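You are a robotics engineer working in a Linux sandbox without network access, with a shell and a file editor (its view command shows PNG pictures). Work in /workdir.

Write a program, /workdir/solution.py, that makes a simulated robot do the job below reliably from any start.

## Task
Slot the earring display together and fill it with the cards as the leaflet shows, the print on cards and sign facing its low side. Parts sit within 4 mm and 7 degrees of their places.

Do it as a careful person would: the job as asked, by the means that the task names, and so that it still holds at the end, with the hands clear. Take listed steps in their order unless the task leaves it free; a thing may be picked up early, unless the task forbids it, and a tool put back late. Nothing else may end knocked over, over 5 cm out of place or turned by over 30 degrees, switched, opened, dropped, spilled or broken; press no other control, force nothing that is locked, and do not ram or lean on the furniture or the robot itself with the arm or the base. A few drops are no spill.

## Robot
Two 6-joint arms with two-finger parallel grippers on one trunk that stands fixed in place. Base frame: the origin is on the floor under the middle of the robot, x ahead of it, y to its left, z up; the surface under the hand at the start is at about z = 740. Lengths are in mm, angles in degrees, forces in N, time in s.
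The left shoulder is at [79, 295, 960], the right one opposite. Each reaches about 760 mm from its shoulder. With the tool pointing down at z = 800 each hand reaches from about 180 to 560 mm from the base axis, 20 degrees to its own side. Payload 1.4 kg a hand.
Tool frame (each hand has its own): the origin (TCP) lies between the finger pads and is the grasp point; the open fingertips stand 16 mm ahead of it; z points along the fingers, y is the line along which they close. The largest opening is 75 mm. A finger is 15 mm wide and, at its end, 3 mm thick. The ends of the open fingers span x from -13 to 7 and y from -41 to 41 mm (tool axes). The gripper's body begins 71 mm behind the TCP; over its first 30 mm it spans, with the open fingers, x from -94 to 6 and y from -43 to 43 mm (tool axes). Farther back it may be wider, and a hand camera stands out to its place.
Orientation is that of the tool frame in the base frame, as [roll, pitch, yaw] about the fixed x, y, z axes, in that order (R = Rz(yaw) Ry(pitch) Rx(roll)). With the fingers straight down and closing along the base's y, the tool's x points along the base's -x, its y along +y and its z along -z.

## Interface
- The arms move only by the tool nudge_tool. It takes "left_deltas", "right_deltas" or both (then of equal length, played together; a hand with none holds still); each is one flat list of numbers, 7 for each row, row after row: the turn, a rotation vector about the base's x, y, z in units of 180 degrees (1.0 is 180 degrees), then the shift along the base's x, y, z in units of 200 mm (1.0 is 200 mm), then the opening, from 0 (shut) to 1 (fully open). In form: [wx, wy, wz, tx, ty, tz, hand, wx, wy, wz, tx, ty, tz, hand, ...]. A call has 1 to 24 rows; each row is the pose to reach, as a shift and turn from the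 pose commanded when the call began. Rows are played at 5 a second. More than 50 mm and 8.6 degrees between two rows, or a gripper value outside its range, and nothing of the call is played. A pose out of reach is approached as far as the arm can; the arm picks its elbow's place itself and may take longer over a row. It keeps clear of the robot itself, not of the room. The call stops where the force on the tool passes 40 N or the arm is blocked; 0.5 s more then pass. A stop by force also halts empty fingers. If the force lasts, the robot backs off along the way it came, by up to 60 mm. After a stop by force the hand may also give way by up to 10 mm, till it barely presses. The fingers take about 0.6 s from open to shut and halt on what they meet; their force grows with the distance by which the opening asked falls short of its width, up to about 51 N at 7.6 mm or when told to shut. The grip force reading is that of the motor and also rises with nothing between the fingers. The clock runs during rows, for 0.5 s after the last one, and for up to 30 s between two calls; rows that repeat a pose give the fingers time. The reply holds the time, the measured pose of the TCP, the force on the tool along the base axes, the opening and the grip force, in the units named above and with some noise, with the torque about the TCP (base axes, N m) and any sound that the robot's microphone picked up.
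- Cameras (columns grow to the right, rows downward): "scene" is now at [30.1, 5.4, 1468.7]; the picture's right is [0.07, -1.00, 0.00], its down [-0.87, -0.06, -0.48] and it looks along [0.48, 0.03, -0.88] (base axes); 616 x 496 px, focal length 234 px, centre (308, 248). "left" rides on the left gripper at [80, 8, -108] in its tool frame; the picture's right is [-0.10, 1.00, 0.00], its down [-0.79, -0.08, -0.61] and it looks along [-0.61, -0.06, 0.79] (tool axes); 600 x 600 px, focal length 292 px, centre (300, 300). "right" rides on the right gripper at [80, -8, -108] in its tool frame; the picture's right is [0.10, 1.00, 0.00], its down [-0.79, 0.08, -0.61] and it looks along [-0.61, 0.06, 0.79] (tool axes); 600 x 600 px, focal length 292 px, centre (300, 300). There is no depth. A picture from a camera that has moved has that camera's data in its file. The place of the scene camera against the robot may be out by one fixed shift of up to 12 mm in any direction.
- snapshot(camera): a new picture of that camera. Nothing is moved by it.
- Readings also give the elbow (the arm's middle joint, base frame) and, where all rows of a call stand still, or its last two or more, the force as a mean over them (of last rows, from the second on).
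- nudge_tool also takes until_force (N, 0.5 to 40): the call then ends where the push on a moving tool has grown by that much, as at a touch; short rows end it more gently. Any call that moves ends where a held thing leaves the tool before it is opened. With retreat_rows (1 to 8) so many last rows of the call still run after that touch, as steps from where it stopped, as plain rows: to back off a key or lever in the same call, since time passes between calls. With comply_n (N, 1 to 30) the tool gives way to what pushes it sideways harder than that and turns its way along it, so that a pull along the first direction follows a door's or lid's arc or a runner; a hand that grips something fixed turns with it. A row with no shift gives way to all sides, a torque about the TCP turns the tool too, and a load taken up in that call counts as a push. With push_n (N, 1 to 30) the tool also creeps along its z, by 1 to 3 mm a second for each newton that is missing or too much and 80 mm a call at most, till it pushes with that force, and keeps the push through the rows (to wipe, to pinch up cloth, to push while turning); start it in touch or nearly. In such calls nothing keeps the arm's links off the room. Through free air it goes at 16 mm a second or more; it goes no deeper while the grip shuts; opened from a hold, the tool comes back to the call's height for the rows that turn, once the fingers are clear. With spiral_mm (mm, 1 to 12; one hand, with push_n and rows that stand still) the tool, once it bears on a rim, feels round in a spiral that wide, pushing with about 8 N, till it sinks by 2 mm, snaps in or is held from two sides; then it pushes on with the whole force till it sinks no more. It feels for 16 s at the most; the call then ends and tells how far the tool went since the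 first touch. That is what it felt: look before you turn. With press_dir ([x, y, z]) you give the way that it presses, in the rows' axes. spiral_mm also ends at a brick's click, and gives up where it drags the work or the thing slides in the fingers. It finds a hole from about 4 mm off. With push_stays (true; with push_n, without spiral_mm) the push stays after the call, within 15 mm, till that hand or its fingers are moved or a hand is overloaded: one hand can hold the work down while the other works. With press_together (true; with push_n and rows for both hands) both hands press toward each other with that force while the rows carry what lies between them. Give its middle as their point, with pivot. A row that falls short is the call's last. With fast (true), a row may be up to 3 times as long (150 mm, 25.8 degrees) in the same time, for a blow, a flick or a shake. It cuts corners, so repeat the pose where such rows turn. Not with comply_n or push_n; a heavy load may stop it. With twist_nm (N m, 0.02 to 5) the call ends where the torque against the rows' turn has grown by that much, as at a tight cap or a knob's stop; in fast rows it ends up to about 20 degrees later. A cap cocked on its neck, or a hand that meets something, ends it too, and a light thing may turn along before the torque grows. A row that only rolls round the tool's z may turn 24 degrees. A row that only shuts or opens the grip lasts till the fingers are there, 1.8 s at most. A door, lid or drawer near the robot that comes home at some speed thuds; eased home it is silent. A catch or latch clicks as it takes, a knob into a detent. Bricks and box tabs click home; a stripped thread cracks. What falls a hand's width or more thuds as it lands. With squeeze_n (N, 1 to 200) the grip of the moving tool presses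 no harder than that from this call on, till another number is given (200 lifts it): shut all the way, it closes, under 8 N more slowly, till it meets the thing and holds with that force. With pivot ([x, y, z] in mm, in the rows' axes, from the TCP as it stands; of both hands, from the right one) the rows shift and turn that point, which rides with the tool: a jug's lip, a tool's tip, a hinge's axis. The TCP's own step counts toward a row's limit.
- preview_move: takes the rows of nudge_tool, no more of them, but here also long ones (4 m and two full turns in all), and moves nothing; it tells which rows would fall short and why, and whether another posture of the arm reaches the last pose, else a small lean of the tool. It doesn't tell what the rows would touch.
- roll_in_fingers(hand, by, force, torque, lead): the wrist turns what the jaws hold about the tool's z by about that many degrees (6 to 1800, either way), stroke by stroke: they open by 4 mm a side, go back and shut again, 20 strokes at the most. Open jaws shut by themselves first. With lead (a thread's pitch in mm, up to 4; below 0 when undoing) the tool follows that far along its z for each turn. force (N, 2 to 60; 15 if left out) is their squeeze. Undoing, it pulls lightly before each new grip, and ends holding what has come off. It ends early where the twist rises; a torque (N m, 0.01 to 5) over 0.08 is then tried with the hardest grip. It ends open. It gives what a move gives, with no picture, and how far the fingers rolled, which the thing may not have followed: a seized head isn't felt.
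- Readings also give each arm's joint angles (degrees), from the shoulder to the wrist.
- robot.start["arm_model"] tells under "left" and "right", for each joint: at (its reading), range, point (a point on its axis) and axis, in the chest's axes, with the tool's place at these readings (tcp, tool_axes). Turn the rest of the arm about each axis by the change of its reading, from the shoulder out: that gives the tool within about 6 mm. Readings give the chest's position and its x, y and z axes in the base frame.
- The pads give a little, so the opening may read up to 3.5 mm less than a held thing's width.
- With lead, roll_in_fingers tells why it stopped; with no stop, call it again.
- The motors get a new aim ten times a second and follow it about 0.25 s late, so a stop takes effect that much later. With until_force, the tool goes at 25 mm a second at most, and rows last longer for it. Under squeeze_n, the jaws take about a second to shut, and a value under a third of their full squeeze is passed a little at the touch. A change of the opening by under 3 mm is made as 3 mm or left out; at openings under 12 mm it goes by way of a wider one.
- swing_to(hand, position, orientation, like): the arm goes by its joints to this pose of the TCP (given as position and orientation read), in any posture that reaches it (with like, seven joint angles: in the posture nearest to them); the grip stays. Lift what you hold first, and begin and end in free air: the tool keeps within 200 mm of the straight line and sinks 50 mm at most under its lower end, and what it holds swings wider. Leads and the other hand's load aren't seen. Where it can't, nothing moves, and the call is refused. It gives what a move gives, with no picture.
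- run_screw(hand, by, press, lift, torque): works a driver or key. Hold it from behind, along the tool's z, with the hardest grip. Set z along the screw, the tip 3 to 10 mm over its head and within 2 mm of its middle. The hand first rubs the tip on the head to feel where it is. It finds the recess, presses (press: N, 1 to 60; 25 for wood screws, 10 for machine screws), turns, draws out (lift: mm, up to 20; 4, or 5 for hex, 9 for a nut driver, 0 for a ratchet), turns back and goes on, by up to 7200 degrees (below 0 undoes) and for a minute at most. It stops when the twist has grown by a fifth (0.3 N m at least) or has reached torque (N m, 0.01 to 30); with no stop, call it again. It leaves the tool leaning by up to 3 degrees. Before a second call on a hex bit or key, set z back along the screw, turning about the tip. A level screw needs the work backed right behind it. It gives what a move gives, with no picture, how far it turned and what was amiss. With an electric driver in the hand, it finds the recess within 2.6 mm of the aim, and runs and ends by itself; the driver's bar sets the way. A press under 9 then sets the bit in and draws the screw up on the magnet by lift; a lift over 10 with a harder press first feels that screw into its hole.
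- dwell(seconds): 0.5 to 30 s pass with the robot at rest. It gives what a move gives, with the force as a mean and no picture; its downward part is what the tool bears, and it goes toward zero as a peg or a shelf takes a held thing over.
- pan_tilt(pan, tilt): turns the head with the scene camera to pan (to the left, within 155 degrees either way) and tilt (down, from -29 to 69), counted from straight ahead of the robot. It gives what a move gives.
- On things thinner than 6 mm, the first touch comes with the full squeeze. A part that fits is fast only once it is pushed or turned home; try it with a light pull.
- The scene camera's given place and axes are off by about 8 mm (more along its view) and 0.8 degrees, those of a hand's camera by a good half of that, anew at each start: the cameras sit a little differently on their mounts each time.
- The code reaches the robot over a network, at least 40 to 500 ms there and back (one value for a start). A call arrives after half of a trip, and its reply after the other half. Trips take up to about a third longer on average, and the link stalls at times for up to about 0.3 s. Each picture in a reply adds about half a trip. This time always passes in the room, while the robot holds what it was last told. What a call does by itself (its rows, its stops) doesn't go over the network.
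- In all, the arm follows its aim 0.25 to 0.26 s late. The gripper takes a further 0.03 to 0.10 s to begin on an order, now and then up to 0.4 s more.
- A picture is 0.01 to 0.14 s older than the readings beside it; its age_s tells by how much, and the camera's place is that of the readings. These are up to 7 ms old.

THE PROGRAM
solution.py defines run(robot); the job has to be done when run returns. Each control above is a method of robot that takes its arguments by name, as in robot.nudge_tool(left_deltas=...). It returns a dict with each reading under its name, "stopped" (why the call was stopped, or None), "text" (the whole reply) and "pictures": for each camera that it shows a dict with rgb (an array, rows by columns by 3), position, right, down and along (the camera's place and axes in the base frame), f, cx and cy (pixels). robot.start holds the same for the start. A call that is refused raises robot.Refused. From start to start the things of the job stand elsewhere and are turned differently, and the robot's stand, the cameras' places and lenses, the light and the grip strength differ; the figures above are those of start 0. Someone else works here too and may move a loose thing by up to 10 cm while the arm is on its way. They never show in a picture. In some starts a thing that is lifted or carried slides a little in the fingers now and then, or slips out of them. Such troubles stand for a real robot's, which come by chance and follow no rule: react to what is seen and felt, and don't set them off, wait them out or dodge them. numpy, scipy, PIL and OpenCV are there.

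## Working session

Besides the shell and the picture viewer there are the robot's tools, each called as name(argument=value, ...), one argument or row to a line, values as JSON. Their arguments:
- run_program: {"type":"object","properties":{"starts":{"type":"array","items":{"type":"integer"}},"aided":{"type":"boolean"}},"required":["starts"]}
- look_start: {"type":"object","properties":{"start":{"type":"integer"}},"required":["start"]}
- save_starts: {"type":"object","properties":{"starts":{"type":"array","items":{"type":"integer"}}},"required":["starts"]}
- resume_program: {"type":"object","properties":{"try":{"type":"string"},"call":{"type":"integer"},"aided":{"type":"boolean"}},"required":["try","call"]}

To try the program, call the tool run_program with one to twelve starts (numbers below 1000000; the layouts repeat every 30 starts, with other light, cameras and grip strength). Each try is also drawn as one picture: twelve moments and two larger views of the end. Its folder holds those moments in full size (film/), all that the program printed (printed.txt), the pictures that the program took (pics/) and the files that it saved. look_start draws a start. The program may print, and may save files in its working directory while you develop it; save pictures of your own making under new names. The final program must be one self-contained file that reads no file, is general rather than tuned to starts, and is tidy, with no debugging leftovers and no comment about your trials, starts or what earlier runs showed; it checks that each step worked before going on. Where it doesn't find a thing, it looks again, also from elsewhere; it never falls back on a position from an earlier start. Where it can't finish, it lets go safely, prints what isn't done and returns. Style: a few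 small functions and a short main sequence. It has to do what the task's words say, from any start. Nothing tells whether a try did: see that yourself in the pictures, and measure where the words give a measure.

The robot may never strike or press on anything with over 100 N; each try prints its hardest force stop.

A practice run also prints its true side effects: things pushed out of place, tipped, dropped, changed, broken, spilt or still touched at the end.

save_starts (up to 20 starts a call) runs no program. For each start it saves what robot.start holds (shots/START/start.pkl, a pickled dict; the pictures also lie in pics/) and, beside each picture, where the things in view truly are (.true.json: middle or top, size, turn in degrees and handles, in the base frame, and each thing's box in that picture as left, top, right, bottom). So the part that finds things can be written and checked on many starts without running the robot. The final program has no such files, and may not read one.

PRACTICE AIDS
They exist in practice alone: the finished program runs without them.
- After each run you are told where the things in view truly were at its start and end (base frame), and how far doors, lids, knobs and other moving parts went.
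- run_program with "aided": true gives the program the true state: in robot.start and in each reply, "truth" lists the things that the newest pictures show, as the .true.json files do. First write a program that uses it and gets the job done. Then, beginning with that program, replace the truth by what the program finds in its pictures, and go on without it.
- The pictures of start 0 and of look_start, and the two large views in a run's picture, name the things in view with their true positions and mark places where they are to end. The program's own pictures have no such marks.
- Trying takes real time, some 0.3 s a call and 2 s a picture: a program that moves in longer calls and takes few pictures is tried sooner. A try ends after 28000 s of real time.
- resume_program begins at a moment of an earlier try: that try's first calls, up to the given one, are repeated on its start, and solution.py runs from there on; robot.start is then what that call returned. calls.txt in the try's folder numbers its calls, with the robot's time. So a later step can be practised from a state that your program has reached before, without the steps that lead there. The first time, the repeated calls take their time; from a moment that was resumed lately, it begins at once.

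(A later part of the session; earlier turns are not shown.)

```bash
cd /workdir && cat src/p5* src/p6*
```

```text
# ---------------------------------------------------------------- the work place

PLATE = np.array([block((-75, 160), (-420, 420), (788, 895))])
SHOULDERS = np.array([block((15, 110), (y - 50, y + 50), (895, 1060)) for y in (-300, 300)])
FREE = 18.0
# how far a thing may shift at a touch: on the table, in the fingers, and in a slot
LYING = np.array([1, 1, 0.003, 0.001, 0.001, 0.4])
PINCHED = np.array([0.6, 0.1, 0.6, 0.2, 0.8, 0.15])
SLID = np.array([8, 0.4, 4, 0.8, 4, 0.6])
SLOTTED = {SIDE: np.array([0.2, 0.15, 0.3, 0.9, 0.2, 0.1]), RAIL: np.array([0.6, 0.2, 0.5, 0.6, 0.25, 0.1]),
           CARD: np.array([0.3, 0.2, 0.3, 1.5, 0.3, 0.4]), SIGN: np.array([0.6, 0.3, 0.3, 1.0, 0.15, 0.15])}


class Bench:
    """The robot, the things that it has found, and the ways between them."""

    def __init__(self, robot):
        self.robot, self.belief, self.random = robot, Belief(), np.random.default_rng(0)
        self.table = Frame(self.belief, None, pose(z=TABLE_Z), (0, 0, 2, 0.1, 0.1, 0))
        self.floor = Frame(self.belief, self.table, np.eye(4), np.zeros(6))  # what has fallen lies on this, any way round
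        self.arms = self.left, self.right = [Arm(robot, self.belief, name) for name in ("left", "right")]
        self.head = Frame(self.belief, None, np.eye(4), (7, 7, 11, 0.6, 0.6, 0.6))
        self.things, self.free, self.heights = [], None, np.full(CELLS.shape[:2], TABLE_Z)
        self.margin = 40.0
        for arm in self.arms:
            self.belief.observe(self.table, arm, inv(self.table.pose) @ arm.pose, np.diag([0.06, 0.06, 0.06, 0, 0, 0]))
            fit(View(robot.start["pictures"][arm.name], arm.camera), arm.fingers, NOTHING)

    def other(self, arm):
        return self.right if arm is self.left else self.left

    def solids(self, *without):
        standing = [t.solids for t in self.things if t not in without and t.parent not in self.arms]
        return np.concatenate([PLATE] + standing)

    def clearance(self, arm, without=(), extra=NOTHING, alone=False):
        """A function that tells how far the arm, at some joint angles with some hand, is from everything."""
        fixed = np.concatenate([self.solids(*without), extra])
        other = np.concatenate([self.other(arm).solids, self.other(arm).claim])

        def clear(q, hand):
            body = arm.body(q, hand)
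            points = np.concatenate([body.reshape(-1, 3), body.mean(1)])
            least = min(gap(body, fixed, 50), gap(body[:-1], SHOULDERS, 50), (points[:, 2] - self.heights[cell_of(points)]).min())
            if body[:-2, :, 0].min() < PLATE[..., 0].max() + 60:
                least = min(least, gap(body[:-2], moved(arm.misreading(q), PLATE), 50) - 2)
            return least if alone else min(least, gap(body, other, 75) - 25)
        return clear

    # ---- looking

    def view(self, arm=None):
        """A new picture from a hand or from the head."""
        name = arm.name if arm else "scene"
        picture = self.robot.snapshot(camera=name)["pictures"][name]
        if arm:
            arm.read(arm.skew @ camera_read(picture) @ inv(arm.mount))
        else:
            self.head.local = camera_read(picture)
        return View(picture, arm.camera if arm else self.head)

    def screens(self, camera, *without):
        bodies = [a.solids[:-3] if a.camera is camera else a.solids for a in self.arms]
        return np.concatenate([self.solids(*without)] + bodies)

    def slack(self, thing):
        return LYING if thing.parent is self.table else PINCHED if thing.parent in self.arms else SLOTTED.get(thing.shape, LYING)

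    def touch(self, bearer, hard=1.0):
        """Allow for a thing, and all that stands on it, having shifted a little."""
        for thing in self.things:
            if thing.bearer is bearer:
                self.belief.fade(thing.index, 1 if thing is bearer else 0.9, self.slack(thing) * (hard if thing is bearer else 1))

    def look(self, view):
        """Fit all things in a picture, the surest and plainest first; gives the share of each that was found."""
        def plain(thing):
            outline = Outline(view, thing.shape, inv(view.camera.pose) @ thing.pose, NOTHING)
            return thing.parent is self.table, len(outline.pixels) * thing.shape.size[1] * (3 if thing.shape is BASE else 1)
        for arm in self.arms:
            if view.camera is arm.camera and arm.opening > 25 and not arm.held:
                fit(view, arm.fingers, NOTHING, 0.6)
        for thing in self.things:
            if thing.parent is self.table:
                thing.doubt(LYING * (0.2 if thing.shape is BASE else 0.5))
        return {thing: fit(view, thing, self.screens(view.camera), loose=SLID if thing.parent in self.arms else 4 * self.slack(thing))
                for thing in sorted(self.things, key=plain, reverse=True) if thing.colour}

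    def haze(self, camera, thing, anchors, solids):
        """How unsure a thing would be against the anchors after a picture from this camera pose."""
        def information(t):
            own = Outline(Lens(), t.shape, inv(camera) @ t.pose, moved(inv(t.pose), solids)).information(0.6)[1]
            back = adjoint(inv(t.pose) @ thing.pose)
            return back.T @ own @ back
        loose = inv(sum(map(information, anchors)) + np.diag([0.3, 0.3, 0.3, 3, 3, 3])) if anchors else np.zeros((6, 6))
        seen = information(thing)
        return inv(inv(np.eye(6) + seen @ loose) @ seen + 0.1 * np.eye(6)).diagonal()

    def viewpoints(self, arm, middle, front, count):
        """Random joint angles from which the hand's camera sees a point, if need be from a front, clear of everything."""
        clear, hand, found = self.clearance(arm), arm.hand, []
        least = (-180, 15, 170, -30, -28, 14) if self.margin == FREE else (-180, 30, 270, -30, -28, 14)
        for turn, slope, far, roll, across, up in self.random.uniform(least, (180, 75, 380, 30, 28, 36), (3000, 6)):
            sight = pose(*middle, rz=turn) @ pose(ry=90 + slope) @ pose(z=-far, rz=90 + roll)
            q = arm.joints(sight @ pose(rx=-up) @ pose(ry=across) @ inv(arm.camera.seat))
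            if arm.leeway(q) > 4 and (front is None or sight[:3, 2] @ front < -0.6) and clear(q, hand) > self.margin + 5:
                found.append(q)
                if len(found) == count:
                    break
        return found

    def watch(self, arm, thing, anchors=(), elsewhere=False, front=None):
        """Take the hand's camera to where it sees a thing well, unless it does already."""
        middle, weights = thing.solids.mean((0, 1)), (1, 1, 1, 0.3, 1, 1)
        solids, now = np.concatenate([self.solids(), self.other(arm).solids]), arm.true_q

        def cost(q):
            screens = np.concatenate([solids, arm.body(q, arm.hand)[:-3]])
            way = norm(q - now)
            haze = np.sqrt(self.haze(arm.tool(q) @ arm.camera.seat, thing, anchors, screens) @ weights)
            return haze * (1 + way / 500) * (3 if elsewhere and way < 35 else 1) * (0.7 if way == 0 else 1)
        options = self.viewpoints(arm, middle, front, 40) + [now] * (not elsewhere)
        for q in sorted(options, key=cost)[:6]:
            way = [] if q is now else self.route(arm, q)
            if way is not None:
                return self.go(arm, way)
        raise Trouble(f"no way to look at the {thing.name}")

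    # ---- moving

    def wander(self, arm, q, towards):
        """Joint angles a random step on: up and in towards the shoulder, or part of the way to others."""
        if self.random.random() < 0.5:
            return q + (towards - q) * self.random.uniform(0, 0.7, 6) + self.random.normal((0, -5, 0, 0, 0, 0), 7)
        tool = arm.tool(q)
        inward = unit((arm.shoulder - tool)[:3, 3] * (1, 1, 0)) * self.random.uniform(-0.1, 1.2)
        return arm.joints(pose(*self.random.uniform(15, 130) * (inward + self.random.normal((0, 0, 1), 0.2))) @ tool)

    def route(self, arm, goal):
        """Joint angles that lead the arm to a goal clear of everything, by a wide margin if it can; or None."""
        clear, hand = self.clearance(arm), arm.hand
        ends = [(arm.tool(q), clear(q, hand)) for q in (arm.true_q, goal)]

        def passable(q):
            here = arm.tool(q)[:3, 3]
            need = min(margin, *(max(room - 3, min(room - 0.5, 3)) + 0.15 * norm(here - tool[:3, 3]) for tool, room in ends))
            return clear(q, hand) >= need

        def joined(a, b):
            dense = arm.steps(a, b, 16)[::-1]
            return all(map(passable, dense[0::4] + dense[2::4] + dense[1::2]))

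        def shortened(way):
            far = next((k for k in range(len(way) - 1, 1, -1) if joined(way[0], way[k])), 1)
            return way[far:] if far == len(way) - 1 else [way[far]] + shortened(way[far:])
        for margin, tries in ((max(self.margin, 32), 150), (self.margin, 900)):
            if joined(arm.true_q, goal):
                return [goal]
            trees = [[arm.true_q]], [[goal]]
            for k in range(tries):
                own, other = trees[k % 2], trees[1 - k % 2]
                branch = own[self.random.integers(len(own))]
                q = self.wander(arm, branch[-1], other[0][0])
                if arm.leeway(q) > 2 and joined(branch[-1], q):
                    own.append(branch + [q])
                    near = min(other, key=lambda b: norm(b[-1] - q))
                    if joined(q, near[-1]):
                        return shortened(near + own[-1][::-1] if k % 2 else own[-1] + near[::-1])
        return None

    def go(self, arm, way):
        if way:
            arm.follow([q for q in way for _ in range(2)][:-1])

    def travel(self, arm, goal, then=(), stay=False):
        """Go to a goal; unless it is to stay, the other arm makes way if it is too near there or at the joint angles that follow."""
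        other = self.other(arm)
        crowded = not stay and any(gap(arm.body(q, arm.hand), other.solids, 70) < 25 + FREE for q in [goal, *then])
        way = None if crowded else self.route(arm, goal)
        if way is None and not stay and norm(other.true_q - other.rest) > 10:
            self.go(other, self.route(other, other.rest))
            way = self.route(arm, goal)
        if way is None:
            raise Trouble(f"no free way for the {arm.name} arm")
        self.go(arm, way)

    def park(self):
        for arm in self.arms:
            if norm(arm.true_q - arm.rest) > 10:
                self.travel(arm, arm.rest)

    def way_out(self, arm, clear, tool, hand, rise=0.0):
        """Joint angles from a tool pose, first risen upright, out to free air; and the least room on that way."""
        inward = unit((arm.shoulder - tool)[:3, 3] * (1, 1, 0))
        best = None, -99.0
        for direction in unit(np.array([(0, 0, 1), (0, 0, 1) - tool[:3, 2], 0.45 * inward + (0, 0, 1), -tool[:3, 2]])):
            way, least = [], 99.0
            for length in range(0, 150, 8):
                way.append(arm.joints(pose(*direction * length) @ raised(tool, rise)))
                room = clear(way[-1], hand)
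                least = min(least, arm.leeway(way[-1]), room + max(4 - length / 4, 0))
                if least <= best[1] or least < 0:
                    break
                if room > FREE - length / 16 and length >= 16:
                    best = way, least
                    break
            if best[1] > 5:
                break
        return best


# ---------------------------------------------------------------- finding the parts

ROUGH = (6, 6, 0.1, 0.02, 0.02, 2.5)
SPOTS = [(190, 0), (190, 270), (190, -270), (400, 0), (400, 400), (400, -400), (620, 200), (620, -200)]


class Survey(Bench):
    """Finds the kit at the start, and again whatever has been moved."""

    def __init__(self, robot):
        super().__init__(robot)

        def loose(name, shape, colour, yaw):
            return Thing(name, shape, colour, self.table, pose(rz=yaw), np.zeros(6))
        self.base = loose("base", BASE, "walnut", -90)
        self.stand = loose("holder of the sides", SIDE_HOLDER, "wood", 0)
        self.holder = loose("card holder", CARD_HOLDER, "wood", -90)
        self.rails = [loose("rail", RAIL, "wood", 90) for _ in range(3)]
        slotted = (0.3, 0.2, 0.1, 0.7, 0.1, 0.2)
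        self.sides = [Thing("side", SIDE, "white", self.stand, pose(0, y, 6), slotted) for y in (0, -52)]
        self.sign = Thing("sign", SIGN, "blue", self.stand, pose(0, 52, 6, rz=180), slotted)
        self.cards = [Thing("card", CARD, None, self.holder, pose(x, y, 6), (0.4, 0.3, 0.3, 2.5, 0.3, 0.6))
                      for y in (54.6, -3.4, -61.4) for x in (-66, 0, 66)]
        self.seats = {}

    def lying(self, place):
        """A pose laid flat on the table, as seen from the table."""
        place = inv(self.table.pose) @ place
        return pose(*place[:2, 3], rz=heading(place))

    def group(self, thing):
        """A thing and all that stands on it."""
        return [thing] + [t for t in self.sides + self.rails + self.cards + [self.sign] if t.bearer is thing is not t]

    def locate(self, view, thing):
        """Search a whole picture for a thing that lies on the table."""
        group, belief, former = self.group(thing), self.belief, (thing.parent, thing.seat)
        solids, trials = self.screens(view.camera, *group), []

        def trial(place):
            thing.put(self.table, place, 40 * LYING)
            belief.observe(view.camera, thing, belief.between(view.camera, thing)[0], np.diag([0.06, 0.06, 0, 0, 0, 0.2]))
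            return fit(view, thing, np.concatenate([solids] + [t.solids for t in group])) or 0
        before = belief.x.copy(), belief.P.copy()
        for score, place in candidates(view, thing, solids):
            place = place if place[:2, 0] @ former[1][:2, 0] > 0 else place @ pose(rz=180)
            if gap(moved(self.table.pose @ place, thing.shape.solids), self.solids(*group)) > -6:
                trials.append((trial(place) + score / 2, place))
                belief.x, belief.P = before[0].copy(), before[1].copy()
        merit, place = max(trials, key=lambda t: t[0], default=(0, None))
        if merit < 1.1:
            thing.put(*former, ROUGH)
            return False
        self.things += [t for t in group if t not in self.things]
        trial(place)
        thing.doubt(3 * LYING)
        return True

    def overview(self, pan):
        self.park()
        self.robot.pan_tilt(pan=pan, tilt=60)
        self.head.doubt((1, 1, 1, 0.1, 0.1, 0.1))
        return self.view()

    def search(self, thing):
        """Look for a thing from the head, and then from the hands all over the table."""
        if any(self.locate(self.overview(pan), thing) for pan in (0, 20, -20)):
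            return
        for x, y in SPOTS:
            arm, dummy = self.arms[y < 0], Thing("table", RAIL, None, self.table, pose(x, y, rz=90), [0] * 6)
            self.watch(arm, dummy)
            view = self.view(arm)
            self.look(view)
            if self.locate(view, thing):
                return
        raise Trouble(f"the {thing.name} is nowhere to be seen")

    def confirm(self, arm, thing):
        """Is a thing on the table still where it was? If not, find it."""
        thing.doubt(2 * LYING)
        view = self.view(arm)
        if (self.look(view)[thing] or 0) > 0.4:
            return True
        if not self.locate(view, thing):
            self.search(thing)
        return False

    def tints(self, view):
        """For each card, how much of each colour the picture shows on its upper part."""
        eye, solids, tints = view.camera.pose[:3, 3], self.screens(view.camera, *self.cards), []
        for card in self.cards:
            points = moved(card.pose, np.mgrid[-15:16:5, :1, 42:55:4].reshape(3, -1).T)
            pixels = view.project(moved(inv(view.camera.pose), points))
            others = np.concatenate([solids] + [c.solids for c in self.cards if c is not card])
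            seen = ~hidden(eye, points, others) & (abs(pixels - view.centre) < view.centre).all(1)
            area = abs(unit(eye - points) @ card.pose[:3, 1]) * (view.f / norm(eye - points, axis=1)) ** 2
            tints.append([likeness(view.at(pixels[None])[0], colour) @ (seen * area) for colour in CARD_COLOURS])
        return np.array(tints)

    def survey(self):
        overview = self.overview(0)
        for thing in (self.base, self.stand, self.holder):
            if not self.locate(overview, thing):
                self.search(thing)
        missing = [rail for rail in self.rails if not self.locate(overview, rail)]
        self.free, self.heights = lay_of_land(overview, self.solids()[1:])
        tints = self.tints(overview)
        for arm, holder in zip(self.arms, (self.holder, self.stand)):
            for thing in (holder, self.base, holder, self.base):
                self.watch(arm, thing, elsewhere=True)
                view = self.view(arm)
                self.look(view)
                tints += self.tints(view)
            self.park()
        for card, column in zip(self.cards, linear_sum_assignment(np.repeat(-unit(tints), 3, 1))[1]):
            card.colour = CARD_COLOURS[column // 3]
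            card.name = card.colour + " card"
        self.margin = FREE
        for rail in missing:
            self.search(rail)
        self.free, self.heights = lay_of_land(self.overview(0), self.solids()[1:])
```

```bash
cd /workdir && cat src/p7*
```

```text
# ---------------------------------------------------------------- taking and setting in parts

def grips(spots, tilts, frames=(np.eye(4),)):
    """Tool poses on a board's faces, tilted in its plane, each with how unhandy it is."""
    return [(cost + abs(tilt) / 20 + abs(frame[2, 1]) * 5, frame @ pose(x, 0, z, rz=flip) @ pose(ry=180 - tilt * np.cos(flip * RAD)))
            for frame in frames for x, z, cost in spots for tilt in tilts for flip in (0, 180)]


# how a part is held: the grips; the fingers' gap, open and shut; their force; how far they bear down on what it lies on
Handle = namedtuple("Handle", "grips opening width force sink", defaults=(200, 0))
HANDLES = {
    SIDE: Handle(grips([(22, 88, 0), (25, 95, 0.5), (15, 82, 0.5), (32, 86, 0.5)], (25, 32, 39, 46, 53))
                 + grips([(62, 168, 9), (-8, 58, 9), (-52, 31, 9)], (0, -20, 20, -40, 40)), 20, 6),
    RAIL: Handle(grips([(x, z, abs(x) / 25 + z - 20) for x in (0, -30, 30, -60, 60) for z in (20, 23)],
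                       (0, -15, 15, -28, 28, -40, 40))
                 + grips([(x, 13, 7 + abs(x) / 25) for x in (0, -50, 50)], (0, -25, 25),
                         [pose(z=7.5 + abs(lean) / 6, rx=lean) for lean in (-27, -20, -12, 12, 20, 27)]), 32, 18),
    CARD: Handle(grips([(0, 59, 0)], (0, -10, 10, -20, 20, -30, 30, -38, 38)), 16, 1.5),
    SIGN: Handle(grips([(x, 42, abs(x) / 25) for x in (0, -25, 25, -50, 50)], (0, -12, 12, -24, 24, -36, 36, -48, 48)), 16, 3),
    BASE: Handle(grips([(x, 29, abs(x) / 40) for x in (0, -40, 40)], (0, -20, 20, -35, 35),
                       [pose(112, rz=90), pose(-112, rz=-90)]), 22, 12.5)}
Plan = namedtuple("Plan", "arm grip cost spare goal merit", defaults=(None, 0))
# how a part goes in: how deep, with what force; and along and across its slot, the play and the height of the rim
Joint = namedtuple("Joint", "depth force play rims")
JOINTS = {SIDE: Joint(14.5, 11, (0.9, 0.8), (14.5, 14.5)), RAIL: Joint(10.5, 7, (1.5, 0.8), (4, 7)),
          CARD: Joint(10, 5, (0.9, 0.9), (10, 10)), SIGN: Joint(14, 5, (12, 0.8), (14, 14))}
# where to try a part next that has not gone in, along and across its slot
NUDGES = [(0, 0), (0, 0), (0, 0.8), (0, -0.8), (1.0, 0), (-1.0, 0)]
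DOWN = np.array([0, 0, -1.0])


class Seat:
    """Where a part of some shape belongs: on one thing or across two."""

    def __init__(self, shape, bearers, place):
        self.shape, self.bearers, self.place, self.mends = shape, bearers, place, 0
        self.depth, self.force, self.play, self.rims = map(np.array, JOINTS[shape])
        self.parent = bearers[0] if len(bearers) == 1 else bearers[0].parent
        self.anchors = list({self.parent.bearer, *bearers})
        self.span = min(shape.size[0] / 2, 100)

    @property
    def pose(self):
        if len(self.bearers) == 1:
            return self.parent.pose @ self.place
        a, b = ((side.pose @ self.place)[:3, 3] for side in self.bearers)
        along = unit(b - a)
        across = unit(np.cross(self.parent.pose[:3, 2], along))
        middle = (a + b) / 2
        if self.shape is SIGN:
            middle = middle - along * moved(inv(self.parent.pose), middle)[0] / 2
        return np.r_[np.c_[along, across, np.cross(along, across), middle], [(0, 0, 0, 1)]]

    def offset(self, part):
        return unpose(inv(self.pose) @ part.pose)

    def ends(self, part):
        """The two ends of a part's foot, and how far each is off its place, in the seat's axes."""
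        feet = np.array([(-self.span, 0, 0), (self.span, 0, 0)])
        ends, places = moved(part.pose, feet), moved(self.pose, feet)
        if self.shape is RAIL:
            places = np.array([(side.pose @ self.place)[:3, 3] for side in self.bearers])
        return ends, (ends - places) @ self.pose[:3, :3]

    def height(self, part):
        """How far the higher end of a part is from being home."""
        return self.ends(part)[1][:, 2].max()

    def holds(self, part):
        """Does a part sit right? An end that pressing does not keep down may stand a little higher."""
        high = min(2.2 + 0.7 * self.mends, 4.4)
        return abs(self.height(part)) < high and (abs(self.offset(part)) < (2.8, 2.5, 2.8, 6, 3, 3)).all()

    def easing(self, part, play, force):
        """Light pushes that slide the ends of a part off the rims that they are caught on; none if they are not."""
        ends, offs = self.ends(part)
        caught = (offs[:, 2:] > self.rims - 2) & (abs(offs[:, :2]) > play * self.play)
        if not caught.any():
            return []
        worst = np.argmax(abs(offs[:, 0]) * caught[:, 0])
        shares = caught / np.maximum(caught.sum(0), 1)
        shares[:, 0] = caught[:, 0] & (np.arange(2) == worst)
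        sideways = -force * (np.sign(offs[:, :2]) * shares) @ self.pose[:3, :2].T
        return [(ends[caught.any(1)].mean(0), 2.5 * DOWN), *zip(ends, sideways)]


def reach(arm, tool):
    """How many degrees the joints have to spare at a tool pose and a little over it."""
    spare = arm.leeway(arm.joints(tool))
    return spare if spare < 0 else min(spare, arm.leeway(arm.joints(raised(tool, 28))), 12)


def settled(grip):
    """A grip once it has shut: leaning fingers roll a part square to themselves."""
    face = grip[abs(grip[:3, 1]).argmax(), :3]
    axis = np.array([face[2], 0, -face[0]]) * np.sign(face[1])
    return grip @ pose(0, 0, 13.5, *unit(axis) * np.arcsin(norm(axis)) / RAD) @ pose(z=-13.5)


def aimed(plan, goal):
    """A plan carried on to a goal; a stretched arm is not steady there."""
    tool = goal @ settled(plan.grip)
    spare = min(plan.spare, reach(plan.arm, tool))
    if spare < 0.5:
        return plan._replace(merit=-99)
    return plan._replace(goal=goal, merit=spare / 2 - plan.cost - max(66 - plan.arm.joints(tool)[2], 0) / 8)


class Handling(Survey):
    """Takes parts from where they are to their seats."""

    def __init__(self, robot):
        super().__init__(robot)
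        for part in [self.base, self.sign] + self.sides + self.rails + self.cards:
            part.handle = HANDLES[part.shape]

    def stance(self, part):
        """The pose by which a part is taken; one that stands in its place rights itself in the fingers."""
        return part.pose if part.parent is self.floor else level(part.pose)

    def takings(self, part, shift=np.eye(4)):
        """The arms and grips that reach a part, or would after a shift."""
        if part.parent in self.arms:
            return [Plan(part.parent, inv(part.seat), 0, 12)]
        plans = [Plan(arm, grip, cost, reach(arm, shift @ self.stance(part) @ grip))
                 for arm in self.arms if not arm.held for cost, grip in part.handle.grips]
        return [plan for plan in plans if plan.spare > 0.5]

    def bare_way(self, arm, part, place, tool):
        """The way of the open hand from a part at a place out to free air, and the room on it."""
        solids = moved(place, part.shape.solids) if part is not self.base else NOTHING
        clear = self.clearance(arm, [part], solids, alone=True)
        return self.way_out(arm, clear, tool, jaws(part.handle.opening))

    def laden_way(self, arm, part, place, tool):
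        """The way of the hand with a part from over a place out to free air, and the room on it."""
        hand = np.concatenate([jaws(part.handle.width), moved(inv(tool) @ place, part.shape.solids)])
        return self.way_out(arm, self.clearance(arm, [part], alone=True), tool, hand, 20)

    def plan(self, part, goals, near=None, takings=None):
        """The best way of holding a part on its way to one of these poses, or where it is near a point; or None."""
        here, best = self.stance(part), None
        options = [aimed(plan, goal) for plan in takings or self.takings(part) for goal in goals]
        if near is not None:
            options = [plan._replace(merit=plan.merit - norm((here @ plan.grip)[:2, 3] - near[:2]) / 8) for plan in options]
        for plan in sorted((plan for plan in options if plan.merit > -99), key=lambda plan: -plan.merit):
            room, need = 8, max(best.merit - plan.merit, 0) if best else 0
            for way in (self.bare_way, self.laden_way)[:1 if near is not None else 2]:
                for place, grip in ((plan.goal, settled(plan.grip)), (here, plan.grip))[:1 if part.parent in self.arms else 2]:
                    if room > need:
                        room = min(room, way(plan.arm, part, place, place @ grip)[1])
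            if room > need:
                best = plan._replace(merit=plan.merit + room)
        return best

    def withdraw(self, arm, part):
        """Open the fingers and take them away from a part."""
        arm.grip(part.handle.opening)
        way = self.bare_way(arm, part, part.pose, arm.pose)[0]
        arm.follow(way[1:] if way else [arm.joints(raised(arm.pose, height)) for height in (10, 25, 40)], pace=16)
        arm.claim = NOTHING

    def pinch(self, arm, part, place, grip, over):
        """From a shift over a part's place, put the fingers round it and shut them; False if it is not between them."""
        handle, goal = part.handle, raised(place, -part.handle.sink) @ grip
        arm.hover(pose(*over) @ place, grip, (1.5, 1.0, 2.5, 1, 1, 1), up=over)
        arm.pull(goal)
        if (arm.pose - place @ grip)[:3, 3] @ unit(over) > (0 if handle.sink else 1.5):
            arm.pull(goal)
        off = unpose(inv(arm.pose) @ part.pose @ grip) * (1, 0, 1, 0, 1, 0)
        arm.grip(0, handle.force)
        self.touch(part.bearer, 4)
        if not max(handle.width - 2.5, SHUT) < arm.opening < handle.width + 1.5:
            return False
        part.put(arm, pose(*off) @ inv(settled(grip)), (1.3 + 8 * abs(grip[2, 1])) * PINCHED)
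        arm.held = part
        return True

    def close_on(self, part, plan):
        """Go to a part and take hold of it; False if it is not there."""
        arm, grip, bearer = plan.arm, plan.grip, part.bearer
        way = self.bare_way(arm, part, self.stance(part), self.stance(part) @ grip)[0]
        if way is None:
            return False
        arm.grip(part.handle.opening)
        self.travel(arm, way[-1], way)
        if not self.confirm(arm, bearer):
            return False
        way = self.bare_way(arm, part, self.stance(part), self.stance(part) @ grip)[0] or way
        if len(way) > 4:
            arm.follow(way[:2:-1], pace=16)
            if not self.confirm(arm, bearer):
                return False
        place = pose(*0.6 * ((part.pose - self.stance(part)) @ grip)[:3, 3]) @ self.stance(part)
        if not self.pinch(arm, part, place, grip, (arm.tool(way[2]) - arm.tool(way[0]))[:3, 3]):
            self.withdraw(arm, part)
        return arm.held is part

    def lift(self, arm, part):
        rise = [arm.joints(raised(arm.pose, height)) for height in (4, 10)]
        arm.follow(rise + (self.laden_way(arm, part, part.pose, arm.pose)[0] or []), pace=12)

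    def take(self, part, goals):
        """Lift a part so that it can go to one of these poses; gives the arm and that pose."""
        for _ in range(4):
            plan = self.plan(part, goals())
            if plan is None:
                raise Trouble(f"the {part.name} is out of reach")
            arm = plan.arm
            if not arm.held and self.close_on(part, plan):
                self.seats.pop(part, None)
                self.lift(arm, part)
            if arm.held:
                return arm, plan.goal
        raise Trouble(f"the {part.name} could not be taken")

    def carry(self, arm, part, goal):
        """Bring a held part to the free air by a pose; gives the way on from there."""
        tool = goal @ inv(part.seat)
        way = self.laden_way(arm, part, goal, tool)[0] or [arm.joints(raised(tool, rise)) for rise in (20, 26)]
        if arm.leeway(way[1]) < -2:
            raise Trouble(f"the place of the {part.name} is out of reach")
        self.travel(arm, way[-1], way)
        arm.claim = arm.body(way[0], arm.hand)
        part.doubt(3 * PINCHED)
        return way[:0:-1]

    def release(self, arm, part, parent):
        arm.relax()
        if parent is self.table:
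            part.put(parent, self.lying(part.pose), ROUGH)
        else:
            part.put(parent, inv(parent.pose) @ part.pose, 1.5 * SLOTTED[part.shape])
        arm.held = None
        self.withdraw(arm, part)

    def inspect(self, arm, part):
        """See from both hands how a part stands on the display or to it; False if either is not made out."""
        self.touch(self.base, 0.7)
        part.doubt(self.slack(part))
        found = [self.look(view) for view in [self.view(eye) for eye in (self.other(arm), arm)]]
        return all(max(shares[thing] or 0 for shares in found) > 0.33 for thing in (part, self.base))

    def behold(self, arm, part, seat, elsewhere=False):
        """Bring the other hand to where it sees a part at its seat, and inspect it."""
        eye = self.other(arm)
        for attempt in range(4):
            self.watch(eye, part, seat.anchors, elsewhere or attempt > 0)
            if self.inspect(arm, part):
                return
            part.doubt(5 * self.slack(part))
            before = self.base.pose
            if self.locate(self.view(eye), self.base) and norm((self.base.pose - before)[:3, 3]) > 10:
                raise Trouble("the display has been moved")
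        raise Trouble(f"the {part.name} cannot be made out")

    def bear(self, arm, part, pushes, sink=0.0):
        """Push on a part, ease off, and see what came of it."""
        arm.press(*pushes, sink=sink)
        arm.press((arm.pose[:3, 3], DOWN))
        self.inspect(arm, part)

    def press_home(self, arm, part, seat, point):
        """Ease a part into its slot and press on a point of it, ever harder, until it is seen to be home."""
        eases, presses, play = [1.5, 2.7, 3.9, 3.9], [1, 1.7, 2.3, 2.3], 1
        while presses and abs(seat.ends(part)[1][:, 1]).max() < 6 and abs(seat.offset(part)[0]) < 6:
            if eases and seat.easing(part, play, 0):
                self.bear(arm, part, seat.easing(part, play, eases.pop(0)))
            elif seat.easing(part, 1.3, 0) or (play < 1 and seat.offset(part)[2] > seat.depth - 2):
                break
            else:
                pushes = self.steadying(part, seat) + [(point, seat.force * presses.pop(0) * DOWN)]
                self.bear(arm, part, pushes, sink=max(seat.offset(part)[2], 0))
                play = 0.5
                if seat.height(part) < 1.6:
                    break

    def lean(self):
        """How far the two sides lean along the base, on average."""
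        return np.mean([(inv(self.base.pose) @ side.pose)[0, 2] for side in self.sides]) / RAD

    def steadying(self, part, seat):
        """The push along a rail that keeps the sides from leaning towards its high end as that is pressed down."""
        heights = seat.ends(part)[1][:, 2]
        if part.shape is not RAIL or np.ptp(heights) < 1.5 or heights.min() > 1.5:
            return []
        high = np.sign(heights[1] - heights[0])
        force = min(250 / (part.pose - self.base.pose)[2, 3], 6.5) * np.clip(1 + high * self.lean() / 0.8, 0, 1.3)
        return [(part.pose[:3, 3], 2 * DOWN - high * force * self.base.pose[:3, 0])]

    def square(self, arm, rail):
        """Push the sides upright by the held top rail, keeping it down meanwhile."""
        for attempt in range(5):
            lean, point = self.lean(), rail.pose[:3, 3]
            if abs(lean) < 0.5:
                return
            for side in self.sides:
                side.doubt((0, 0, 0, 1, 0, 0))
            force = min(3 + 2 * abs(lean) + 1.3 * attempt, 10)
            self.bear(arm, rail, [(point, 14 * DOWN), (point, -np.sign(lean) * force * self.base.pose[:3, 0])])

    def centre(self, arm, seat):
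        """Slide the held sign along its notches to the middle."""
        for _ in range(6):
            off = seat.offset(self.sign)[0]
            if abs(off) < 1.2:
                return
            arm.pull(pose(*-off * seat.pose[:3, 0]) @ raised(arm.pose, -0.5), pace=3)
            self.inspect(arm, self.sign)

    def lift_out(self, arm, part, seat):
        arm.relax()
        arm.follow([arm.joints(raised(arm.pose, rise)) for rise in np.linspace(2, seat.depth + 14 - seat.offset(part)[2], 5)], pace=10)
        part.doubt(3 * PINCHED)

    def insert(self, arm, part, seat):
        """Lower a held part at its seat until it goes in, and press it home."""
        for attempt, nudge in enumerate(NUDGES):
            self.behold(arm, part, seat, elsewhere=attempt > 0)
            arm.hover(raised(seat.pose, seat.depth + 6), inv(part.seat), 3)
            self.inspect(arm, part)
            aim = seat.pose @ pose(*nudge)
            arm.hover(raised(aim, seat.depth + 4.5), inv(part.seat), (0.7, 0.6, 3, 1.0, 0.6, 1.5), seat.span)
            arm.pull(raised(aim, seat.depth - 8) @ inv(part.seat), pace=3)
            self.inspect(arm, part)
            self.press_home(arm, part, seat, part.pose[:3, 3])
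            if seat.height(part) < (4.4 if part.shape is RAIL else 2.2):
                return
            self.lift_out(arm, part, seat)
        raise Trouble(f"the {part.name} does not go in")

    def fit_in(self, part, seat):
        turns = (0, 180) if part.shape is RAIL else (0,)
        arm, goal = self.take(part, lambda: [seat.pose @ pose(rz=turn) for turn in turns])
        if goal[:3, 0] @ seat.pose[:3, 0] < 0:
            part.turn(pose(rz=180))
        way = self.carry(arm, part, seat.pose)
        if not self.inspect(arm, part):
            self.behold(arm, part, seat)
        arm.follow(way, pace=16)
        self.insert(arm, part, seat)
        self.seats[part] = seat
        self.leave(arm, part)
        self.mend()

    def leave(self, arm, part):
        """Let go of a part that has been set in."""
        if part is self.rails[0]:
            self.square(arm, part)
        if part is self.sign:
            self.centre(arm, self.seats[part])
        self.release(arm, part, self.seats[part].parent)
        self.inspect(arm, part)

    def reseat(self, part):
        """Press a part home again, by itself or by what stands on it; or else take it out and set it in anew."""
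        seat, load = self.seats[part], [other for other in self.seats if part in self.seats[other].bearers]
        high = moved(part.pose, np.clip(-100 * seat.offset(part)[4], -seat.span, seat.span) * np.eye(3)[0])
        plans = [(plan.merit + other.shape.size[1] ** 0.5, other, plan)
                 for other in [part] + load if (plan := self.plan(other, [level(other.pose)], high))]
        if not plans:
            raise Trouble(f"the {part.name} does not sit right and is out of reach")
        _, handle, plan = max(plans, key=lambda p: p[0])
        if self.close_on(handle, plan):
            arm = plan.arm
            self.behold(arm, part, seat)
            if seat.height(part) > 1.6:
                self.press_home(arm, part, seat, arm.pose[:3, 3])
            seat.mends += 1
            if not (load or seat.holds(part) or part.shape in (RAIL, SIGN) and seat.height(part) < 4.4):
                del self.seats[part]
                self.lift_out(arm, part, seat)
                self.insert(arm, part, seat)
                self.seats[part] = seat
            self.leave(arm, handle)

    def mend(self):
        """See to it that all parts that have been set in sit right."""
        for _ in range(6):
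            faulty = [part for part, seat in self.seats.items() if not seat.holds(part)]
            if not faulty:
                return
            self.behold(self.right, faulty[0], self.seats[faulty[0]], elsewhere=True)
            if not self.seats[faulty[0]].holds(faulty[0]):
                self.reseat(faulty[0])
        raise Trouble(f"the {faulty[0].name} does not sit right")
```

```bash
cd /workdir && cat src/p8*
```

```text
# ---------------------------------------------------------------- parts that slip out of the fingers

def rims(spots, leans):
    """Tool poses on a board's faces at points (x, z, outward angle) of its rim, leaning out of its plane."""
    return [(2 + abs(tilt) / 20 + abs(lean) / 6, pose(x, 0, z, ry=angle + tilt) @ pose(rx=lean) @ pose(z=2 + abs(lean) / 4, rz=flip) @ pose(ry=180))
            for x, z, angle in spots for tilt in (0, -25, 25, -50, 50) for lean in leans for flip in (0, 180)]


def across(spots, depth, faces=(90, -90)):
    """Tool poses at points (x, z, angle) of a lying board that close in its plane, their tips some way behind its middle."""
    return [(4 + abs(tilt) / 8, pose(x, 0, z, ry=angle) @ pose(rx=face) @ pose(z=abs(tilt) / 10 - depth, rz=flip) @ pose(ry=tilt) @ pose(z=16, ry=180))
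            for x, z, angle in spots for face in faces for tilt in (0, -12, 12, -24, 24) for flip in (0, 180)]


LEANS = (0, -18, 18, -36, 36)
# a card that lies print up is taken by its studs; print down it rests on them, and is held very lightly by its edges
STUDS = Handle(across([(0, 28.7, 90)], -0.75, [90]), 36, 27, 5, 2.5)
EDGES = Handle(across([(0, z, 90) for z in (29, 17, 41)], 1.5, [-90]), 52, 42, 2, 1)
HOLDS = {CARD: [Handle(rims([(0, 58, 0), (0, 0, 180)] + [(x * 21, z, x * 90) for x in (-1, 1) for z in (9, 49)], LEANS), 14, 1.5), STUDS, EDGES],
         SIGN: [Handle(rims([(x, z, a) for x in (0, -50, 50) for z, a in ((44, 0), (0, 180))] + [(108, 22, 90), (-108, 22, -90)], LEANS), 16, 3),
                Handle(across([(x, 22, 0) for x in (0, -35, 35, -70, 70)], 1.5), 56, 44, 8, 2.5)],
         SIDE: [Handle(rims([(x, 0, 180) for x in (-30, 20)] + [(70, z, 90) for z in (30, 80, 140)] + [(-70, 18, -90), (-24, 66, -45), (20, 96, -45), (54, 140, -90)], LEANS), 20, 6),
                Handle(across([(-24, 33, 0)], 3), 75, 66, 200, 2), Handle(across([(42, 80, 90)], 3), 68, 56, 200, 2),
                Handle(across([(62, 115, 90), (62, 145, 90)], 3), 30, 16, 200, 2)],
         RAIL: [Handle([(cost + 1, turn @ grip) for turn in MARKS[RAIL].turns for cost, grip in HANDLES[RAIL].grips], 32, 18)]}
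ROUGHLY = np.array([2.5, 2.5, 2.5, 5, 5, 5])


def middle(part):
    return part.solids.mean((0, 1))


class Rescue(Handling):
    """Finds a part that has fallen, and gets it back into a good grip."""

    def __init__(self, robot):
        super().__init__(robot)
        self.goals, self.oriented, self.misses, self.lost = [], True, [], []

    def orient(self, view, part):
        """Count a part the way round that its mark shows."""
        if not self.oriented:
            mark, solids = MARKS[part.shape], np.concatenate([self.screens(view.camera), part.solids])
            contrasts = [contrast(view, moved(part.pose @ turn, mark.lines), solids) for turn in mark.turns]
            scores = [0 if c is None else c / mark.least - 1 for c in contrasts]
            part.turn(mark.turns[np.argmax(scores)])
            self.oriented = bool(max(scores) > 0.2)

    def find_fallen(self, part):
        """Look from the head and from the hands until two views agree on how a part lies."""
        self.things = [thing for thing in self.things if thing is not part]
        near, ground, clues, last = middle(part), grown(self.free, 30) > 0, [], None
        alike = np.concatenate([NOTHING] + [thing.solids for thing in self.things if thing.colour == part.colour])

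        def allowed(points):
            return (norm((points - near)[:, :2], axis=1) < 280) & ground[cell_of(points)] & (points[:, 2] < TABLE_Z + 200)
        part.put(self.floor, pose(z=TABLE_Z - near[2] + 30) @ inv(self.floor.pose) @ part.pose, ROUGHLY)
        for attempt in range(9):
            eye = sorted(self.arms, key=lambda arm: norm(arm.shoulder[:3, 3] - middle(part)))[attempt % 3 == 0]
            if attempt:
                self.watch(eye, part, elsewhere=True)
            view = self.view(eye) if attempt else self.overview(0)
            self.look(view)
            clues.append(Clue(view, part.colour, self.screens(view.camera), alike))
            place = likeliest(clues, part.shape, allowed, self.random)
            if place is not None:
                part.put(self.floor, inv(self.floor.pose) @ place, ROUGHLY)
                self.oriented = part.shape not in MARKS
                if attempt and (fit(view, part, np.concatenate([self.screens(view.camera), part.solids])) or 0) > 0.45:
                    self.orient(view, part)
                    if last is not None and norm(middle(part) - last) < 7:
                        return self.things.append(part)
                    last = middle(part)
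        raise Trouble(f"the {part.name} has fallen out of sight")

    def confirm(self, arm, thing):
        if thing.parent is not self.floor:
            return super().confirm(arm, thing)
        view = self.view(arm)
        if (self.look(view)[thing] or 0) > 0.4:
            self.orient(view, thing)
        return True

    def take_up(self, part):
        """Lift a fallen part by the best hold that it offers."""
        options = []
        for part.handle in [HANDLES[part.shape]] * self.oriented + HOLDS[part.shape]:
            if plan := self.plan(part, [part.pose], middle(part)):
                options.append((plan.merit - 5 * sum(miss is part.handle for miss in self.misses), plan, part.handle))
        if not options:
            raise Trouble(f"the {part.name} has fallen out of reach")
        _, plan, part.handle = max(options, key=lambda option: option[0])
        if not self.close_on(part, plan):
            self.misses.append(part.handle)
            raise Trouble(f"the {part.name} could not be picked up")
        self.lift(plan.arm, part)

    def postures(self, arm, low, high):
        """Random joint angles that hold a part with its middle in a box, each with the part's place."""
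        part = arm.held
        for spot, turn in zip(self.random.uniform(low, high, (6000, 3)), Rotation.random(6000, self.random)):
            place = pose(*spot, *turn.as_rotvec(degrees=True)) @ pose(*-part.shape.solids.mean((0, 1)))
            q = arm.joints(place @ inv(part.seat))
            if arm.leeway(q) > 10:
                yield q, place

    def meetings(self, arm):
        """The postures in the free air between the arms."""
        clear, hand = self.clearance(arm, alone=True), arm.hand
        return [(q, place) for q, place in self.postures(arm, (280, -120, 900), (450, 120, 1080)) if clear(q, hand) > FREE + 10]

    def lay_down(self, arm):
        """Lay what a hand holds on a free spot of the table, as flat as it can."""
        part, clear, places = arm.held, self.clearance(arm, alone=True), []
        for _, place in self.postures(arm, (200, -450, 790), (560, 450, 810)):
            place = raised(place, self.table.pose[2, 3] + 3 - moved(place, part.shape.solids)[..., 2].min())
            solids, q = moved(place, part.shape.solids), arm.joints(place @ inv(part.seat))
            if self.free[cell_of(solids)].all() and arm.leeway(q) > 3 and clear(q, jaws(part.handle.opening)) > 2:
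                places.append((min(gap(solids, self.solids()), 30) - solids[..., 2].mean(), place))
        if not places:
            raise Trouble(f"there is no room to lay the {part.name} down")
        goal = max(places, key=lambda p: p[0])[1]
        arm.follow(self.carry(arm, part, goal), pace=16)
        arm.pull(raised(goal, -2) @ inv(part.seat), pace=4)
        self.release(arm, part, self.floor)

    def show(self, arm, part):
        """Hold a part up to the other hand's camera, till it is clear how it sits in the fingers."""
        eye = self.other(arm)
        for _ in range(5):
            normal = np.array([0, -1, 0]) if self.oriented else MARKS[part.shape].normal
            wanted = unit(np.array([-0.2, np.sign(eye.shoulder[1, 3]), 0.5]))

            def handiness(meeting):
                facing = meeting[1][:3, :3] @ normal @ wanted
                return (abs(facing) if self.oriented else facing) - norm(meeting[0] - arm.true_q) / 300
            self.travel(arm, max(self.meetings(arm), key=handiness)[0])
            part.doubt(ROUGHLY)
            self.look(self.view(arm))
            self.watch(eye, part, elsewhere=True, front=None if self.oriented else part.pose[:3, :3] @ normal)
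            view = self.view(eye)
            if (self.look(view)[part] or 0) > 0.4:
                self.orient(view, part)
                if self.oriented:
                    return
        raise Trouble(f"the {part.name} cannot be made out")

    def transfer(self, giver, part):
        """The best grip for the other hand on a held part, and the joint angles at which to offer it."""
        taker, hand = self.other(giver), np.concatenate([jaws(HANDLES[part.shape].opening), PALM])
        holding = moved(inv(part.seat), np.concatenate([jaws(giver.opening + 10), PALM]))
        rooms = [min(distance(moved(grip @ pose(z=-back), hand), holding) for back in (0, 30, 60)) for _, grip in HANDLES[part.shape].grips]
        takings = [Plan(taker, grip, cost - min(room, 20) / 4, 12) for room, (cost, grip) in zip(rooms, HANDLES[part.shape].grips) if room > 5]
        meetings, clear = self.meetings(giver), self.clearance(taker, alone=True)
        while takings:
            grip, best = (self.plan(part, self.goals, takings=takings) or min(takings, key=lambda plan: plan.cost)).grip, (0, None)
            for q, place in meetings:
                ends = [taker.joints(place @ grip @ pose(z=-back)) for back in (0, 70)]
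                merit = min(*map(taker.leeway, ends), giver.leeway(q), 25) - norm(q - giver.true_q) / 40
                if merit > best[0] and min(clear(end, hand) for end in ends) > FREE:
                    bodies = taker.body(ends[0], NOTHING), giver.body(q, NOTHING)
                    apart = min(gap(bodies[0][-2:], bodies[1], 60), gap(bodies[0], bodies[1][-2:], 60))
                    best = max(best, (merit - (60 - apart) / 3 if apart > 25 else 0, q), key=lambda b: b[0])
            if best[1] is not None:
                return grip, best[1]
            takings = [plan for plan in takings if plan.grip is not grip]
        raise Trouble(f"the {part.name} cannot be handed over")

    def hand_over(self, part):
        """Pass a part to the other hand."""
        giver, taker, former = part.parent, self.other(part.parent), part.handle
        self.show(giver, part)
        try:
            part.handle = HANDLES[part.shape]
            grip, offer = self.transfer(giver, part)
            self.travel(giver, offer)
            taker.grip(part.handle.opening)
            self.travel(taker, taker.joints(part.pose @ grip @ pose(z=-70)), stay=True)
            for back in (45, 24):
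                part.doubt(ROUGHLY / 4)
                for eye in (giver, taker):
                    self.look(self.view(eye))
                taker.follow([taker.joints(part.pose @ grip @ pose(z=-back))], pace=12)
            self.look(self.view(taker))
            self.pinch(taker, part, part.pose, grip, -20 * (part.pose @ grip)[:3, 2])
        finally:
            if part.parent is giver:
                part.handle = former
        leaving = giver if part.parent is taker else taker
        leaving.held = None
        leaving.grip(max(former.opening, HANDLES[part.shape].opening))
        leaving.follow([leaving.joints(leaving.pose @ pose(z=-back)) for back in range(10, 71, 15)], pace=12)
        self.travel(leaving, leaving.rest, stay=True)
        part.doubt(3 * PINCHED)

    def regrip(self, part):
        """Get a held part into a grip with which it can go to its goal."""
        for _ in range(4):
            if part.handle is HANDLES[part.shape] and (not self.goals or self.plan(part, self.goals)):
                return
            self.hand_over(part)
        raise Trouble(f"there is no good grip on the {part.name}")

    def take(self, part, goals):
        self.goals = goals()
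        if part.parent in self.arms:
            self.regrip(part)
        return super().take(part, goals)

    def retrieve(self, part):
        """Get a fallen part back into a hand; a rail that lies as it did at first is left there."""
        if part.parent is self.floor:
            self.find_fallen(part)
            if part.shape is RAIL and self.oriented and part.pose[2, 2] > 0.99 and middle(part)[2] < TABLE_Z + 13:
                part.handle = HANDLES[RAIL]
                return part.put(self.table, self.lying(part.pose), ROUGH)
            self.take_up(part)
        self.regrip(part)

    def astray(self):
        """The parts that have fallen or are in a hand, but for those given up."""
        parts = self.sides + self.rails + self.cards + [self.sign]
        return [part for part in parts if part.parent in (self.floor, *self.arms) and part not in self.lost]

    def recover(self):
        """After a mishap: get the hands clear, find all that may have moved, and retrieve what has fallen."""
        for arm in self.arms:
            part, arm.claim, arm.held = arm.held, NOTHING, None
            arm.play([arm.aim] * 5)
            if part and arm.opening < SHUT:
                self.things.remove(part)
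                self.seats.pop(part, None)
                part.put(self.floor, inv(self.floor.pose) @ part.pose, ROUGHLY)
            elif part is self.base or part in self.seats:
                self.release(arm, part, self.seats[part].parent if part in self.seats else self.table)
            else:
                arm.held = part
            if self.clearance(arm, alone=True)(arm.true_q, arm.hand) < FREE:
                arm.follow([arm.joints(raised(arm.pose, rise)) for rise in (5, 15, 30)], pace=12)
        view = self.overview(0)
        shares = self.look(view)
        for thing in [self.base, self.stand, self.holder] + self.rails:
            if thing.parent is self.table and (shares.get(thing) or 0) < 0.4 and not self.locate(view, thing):
                self.search(thing)
        for part in self.astray():
            self.retrieve(part)
```

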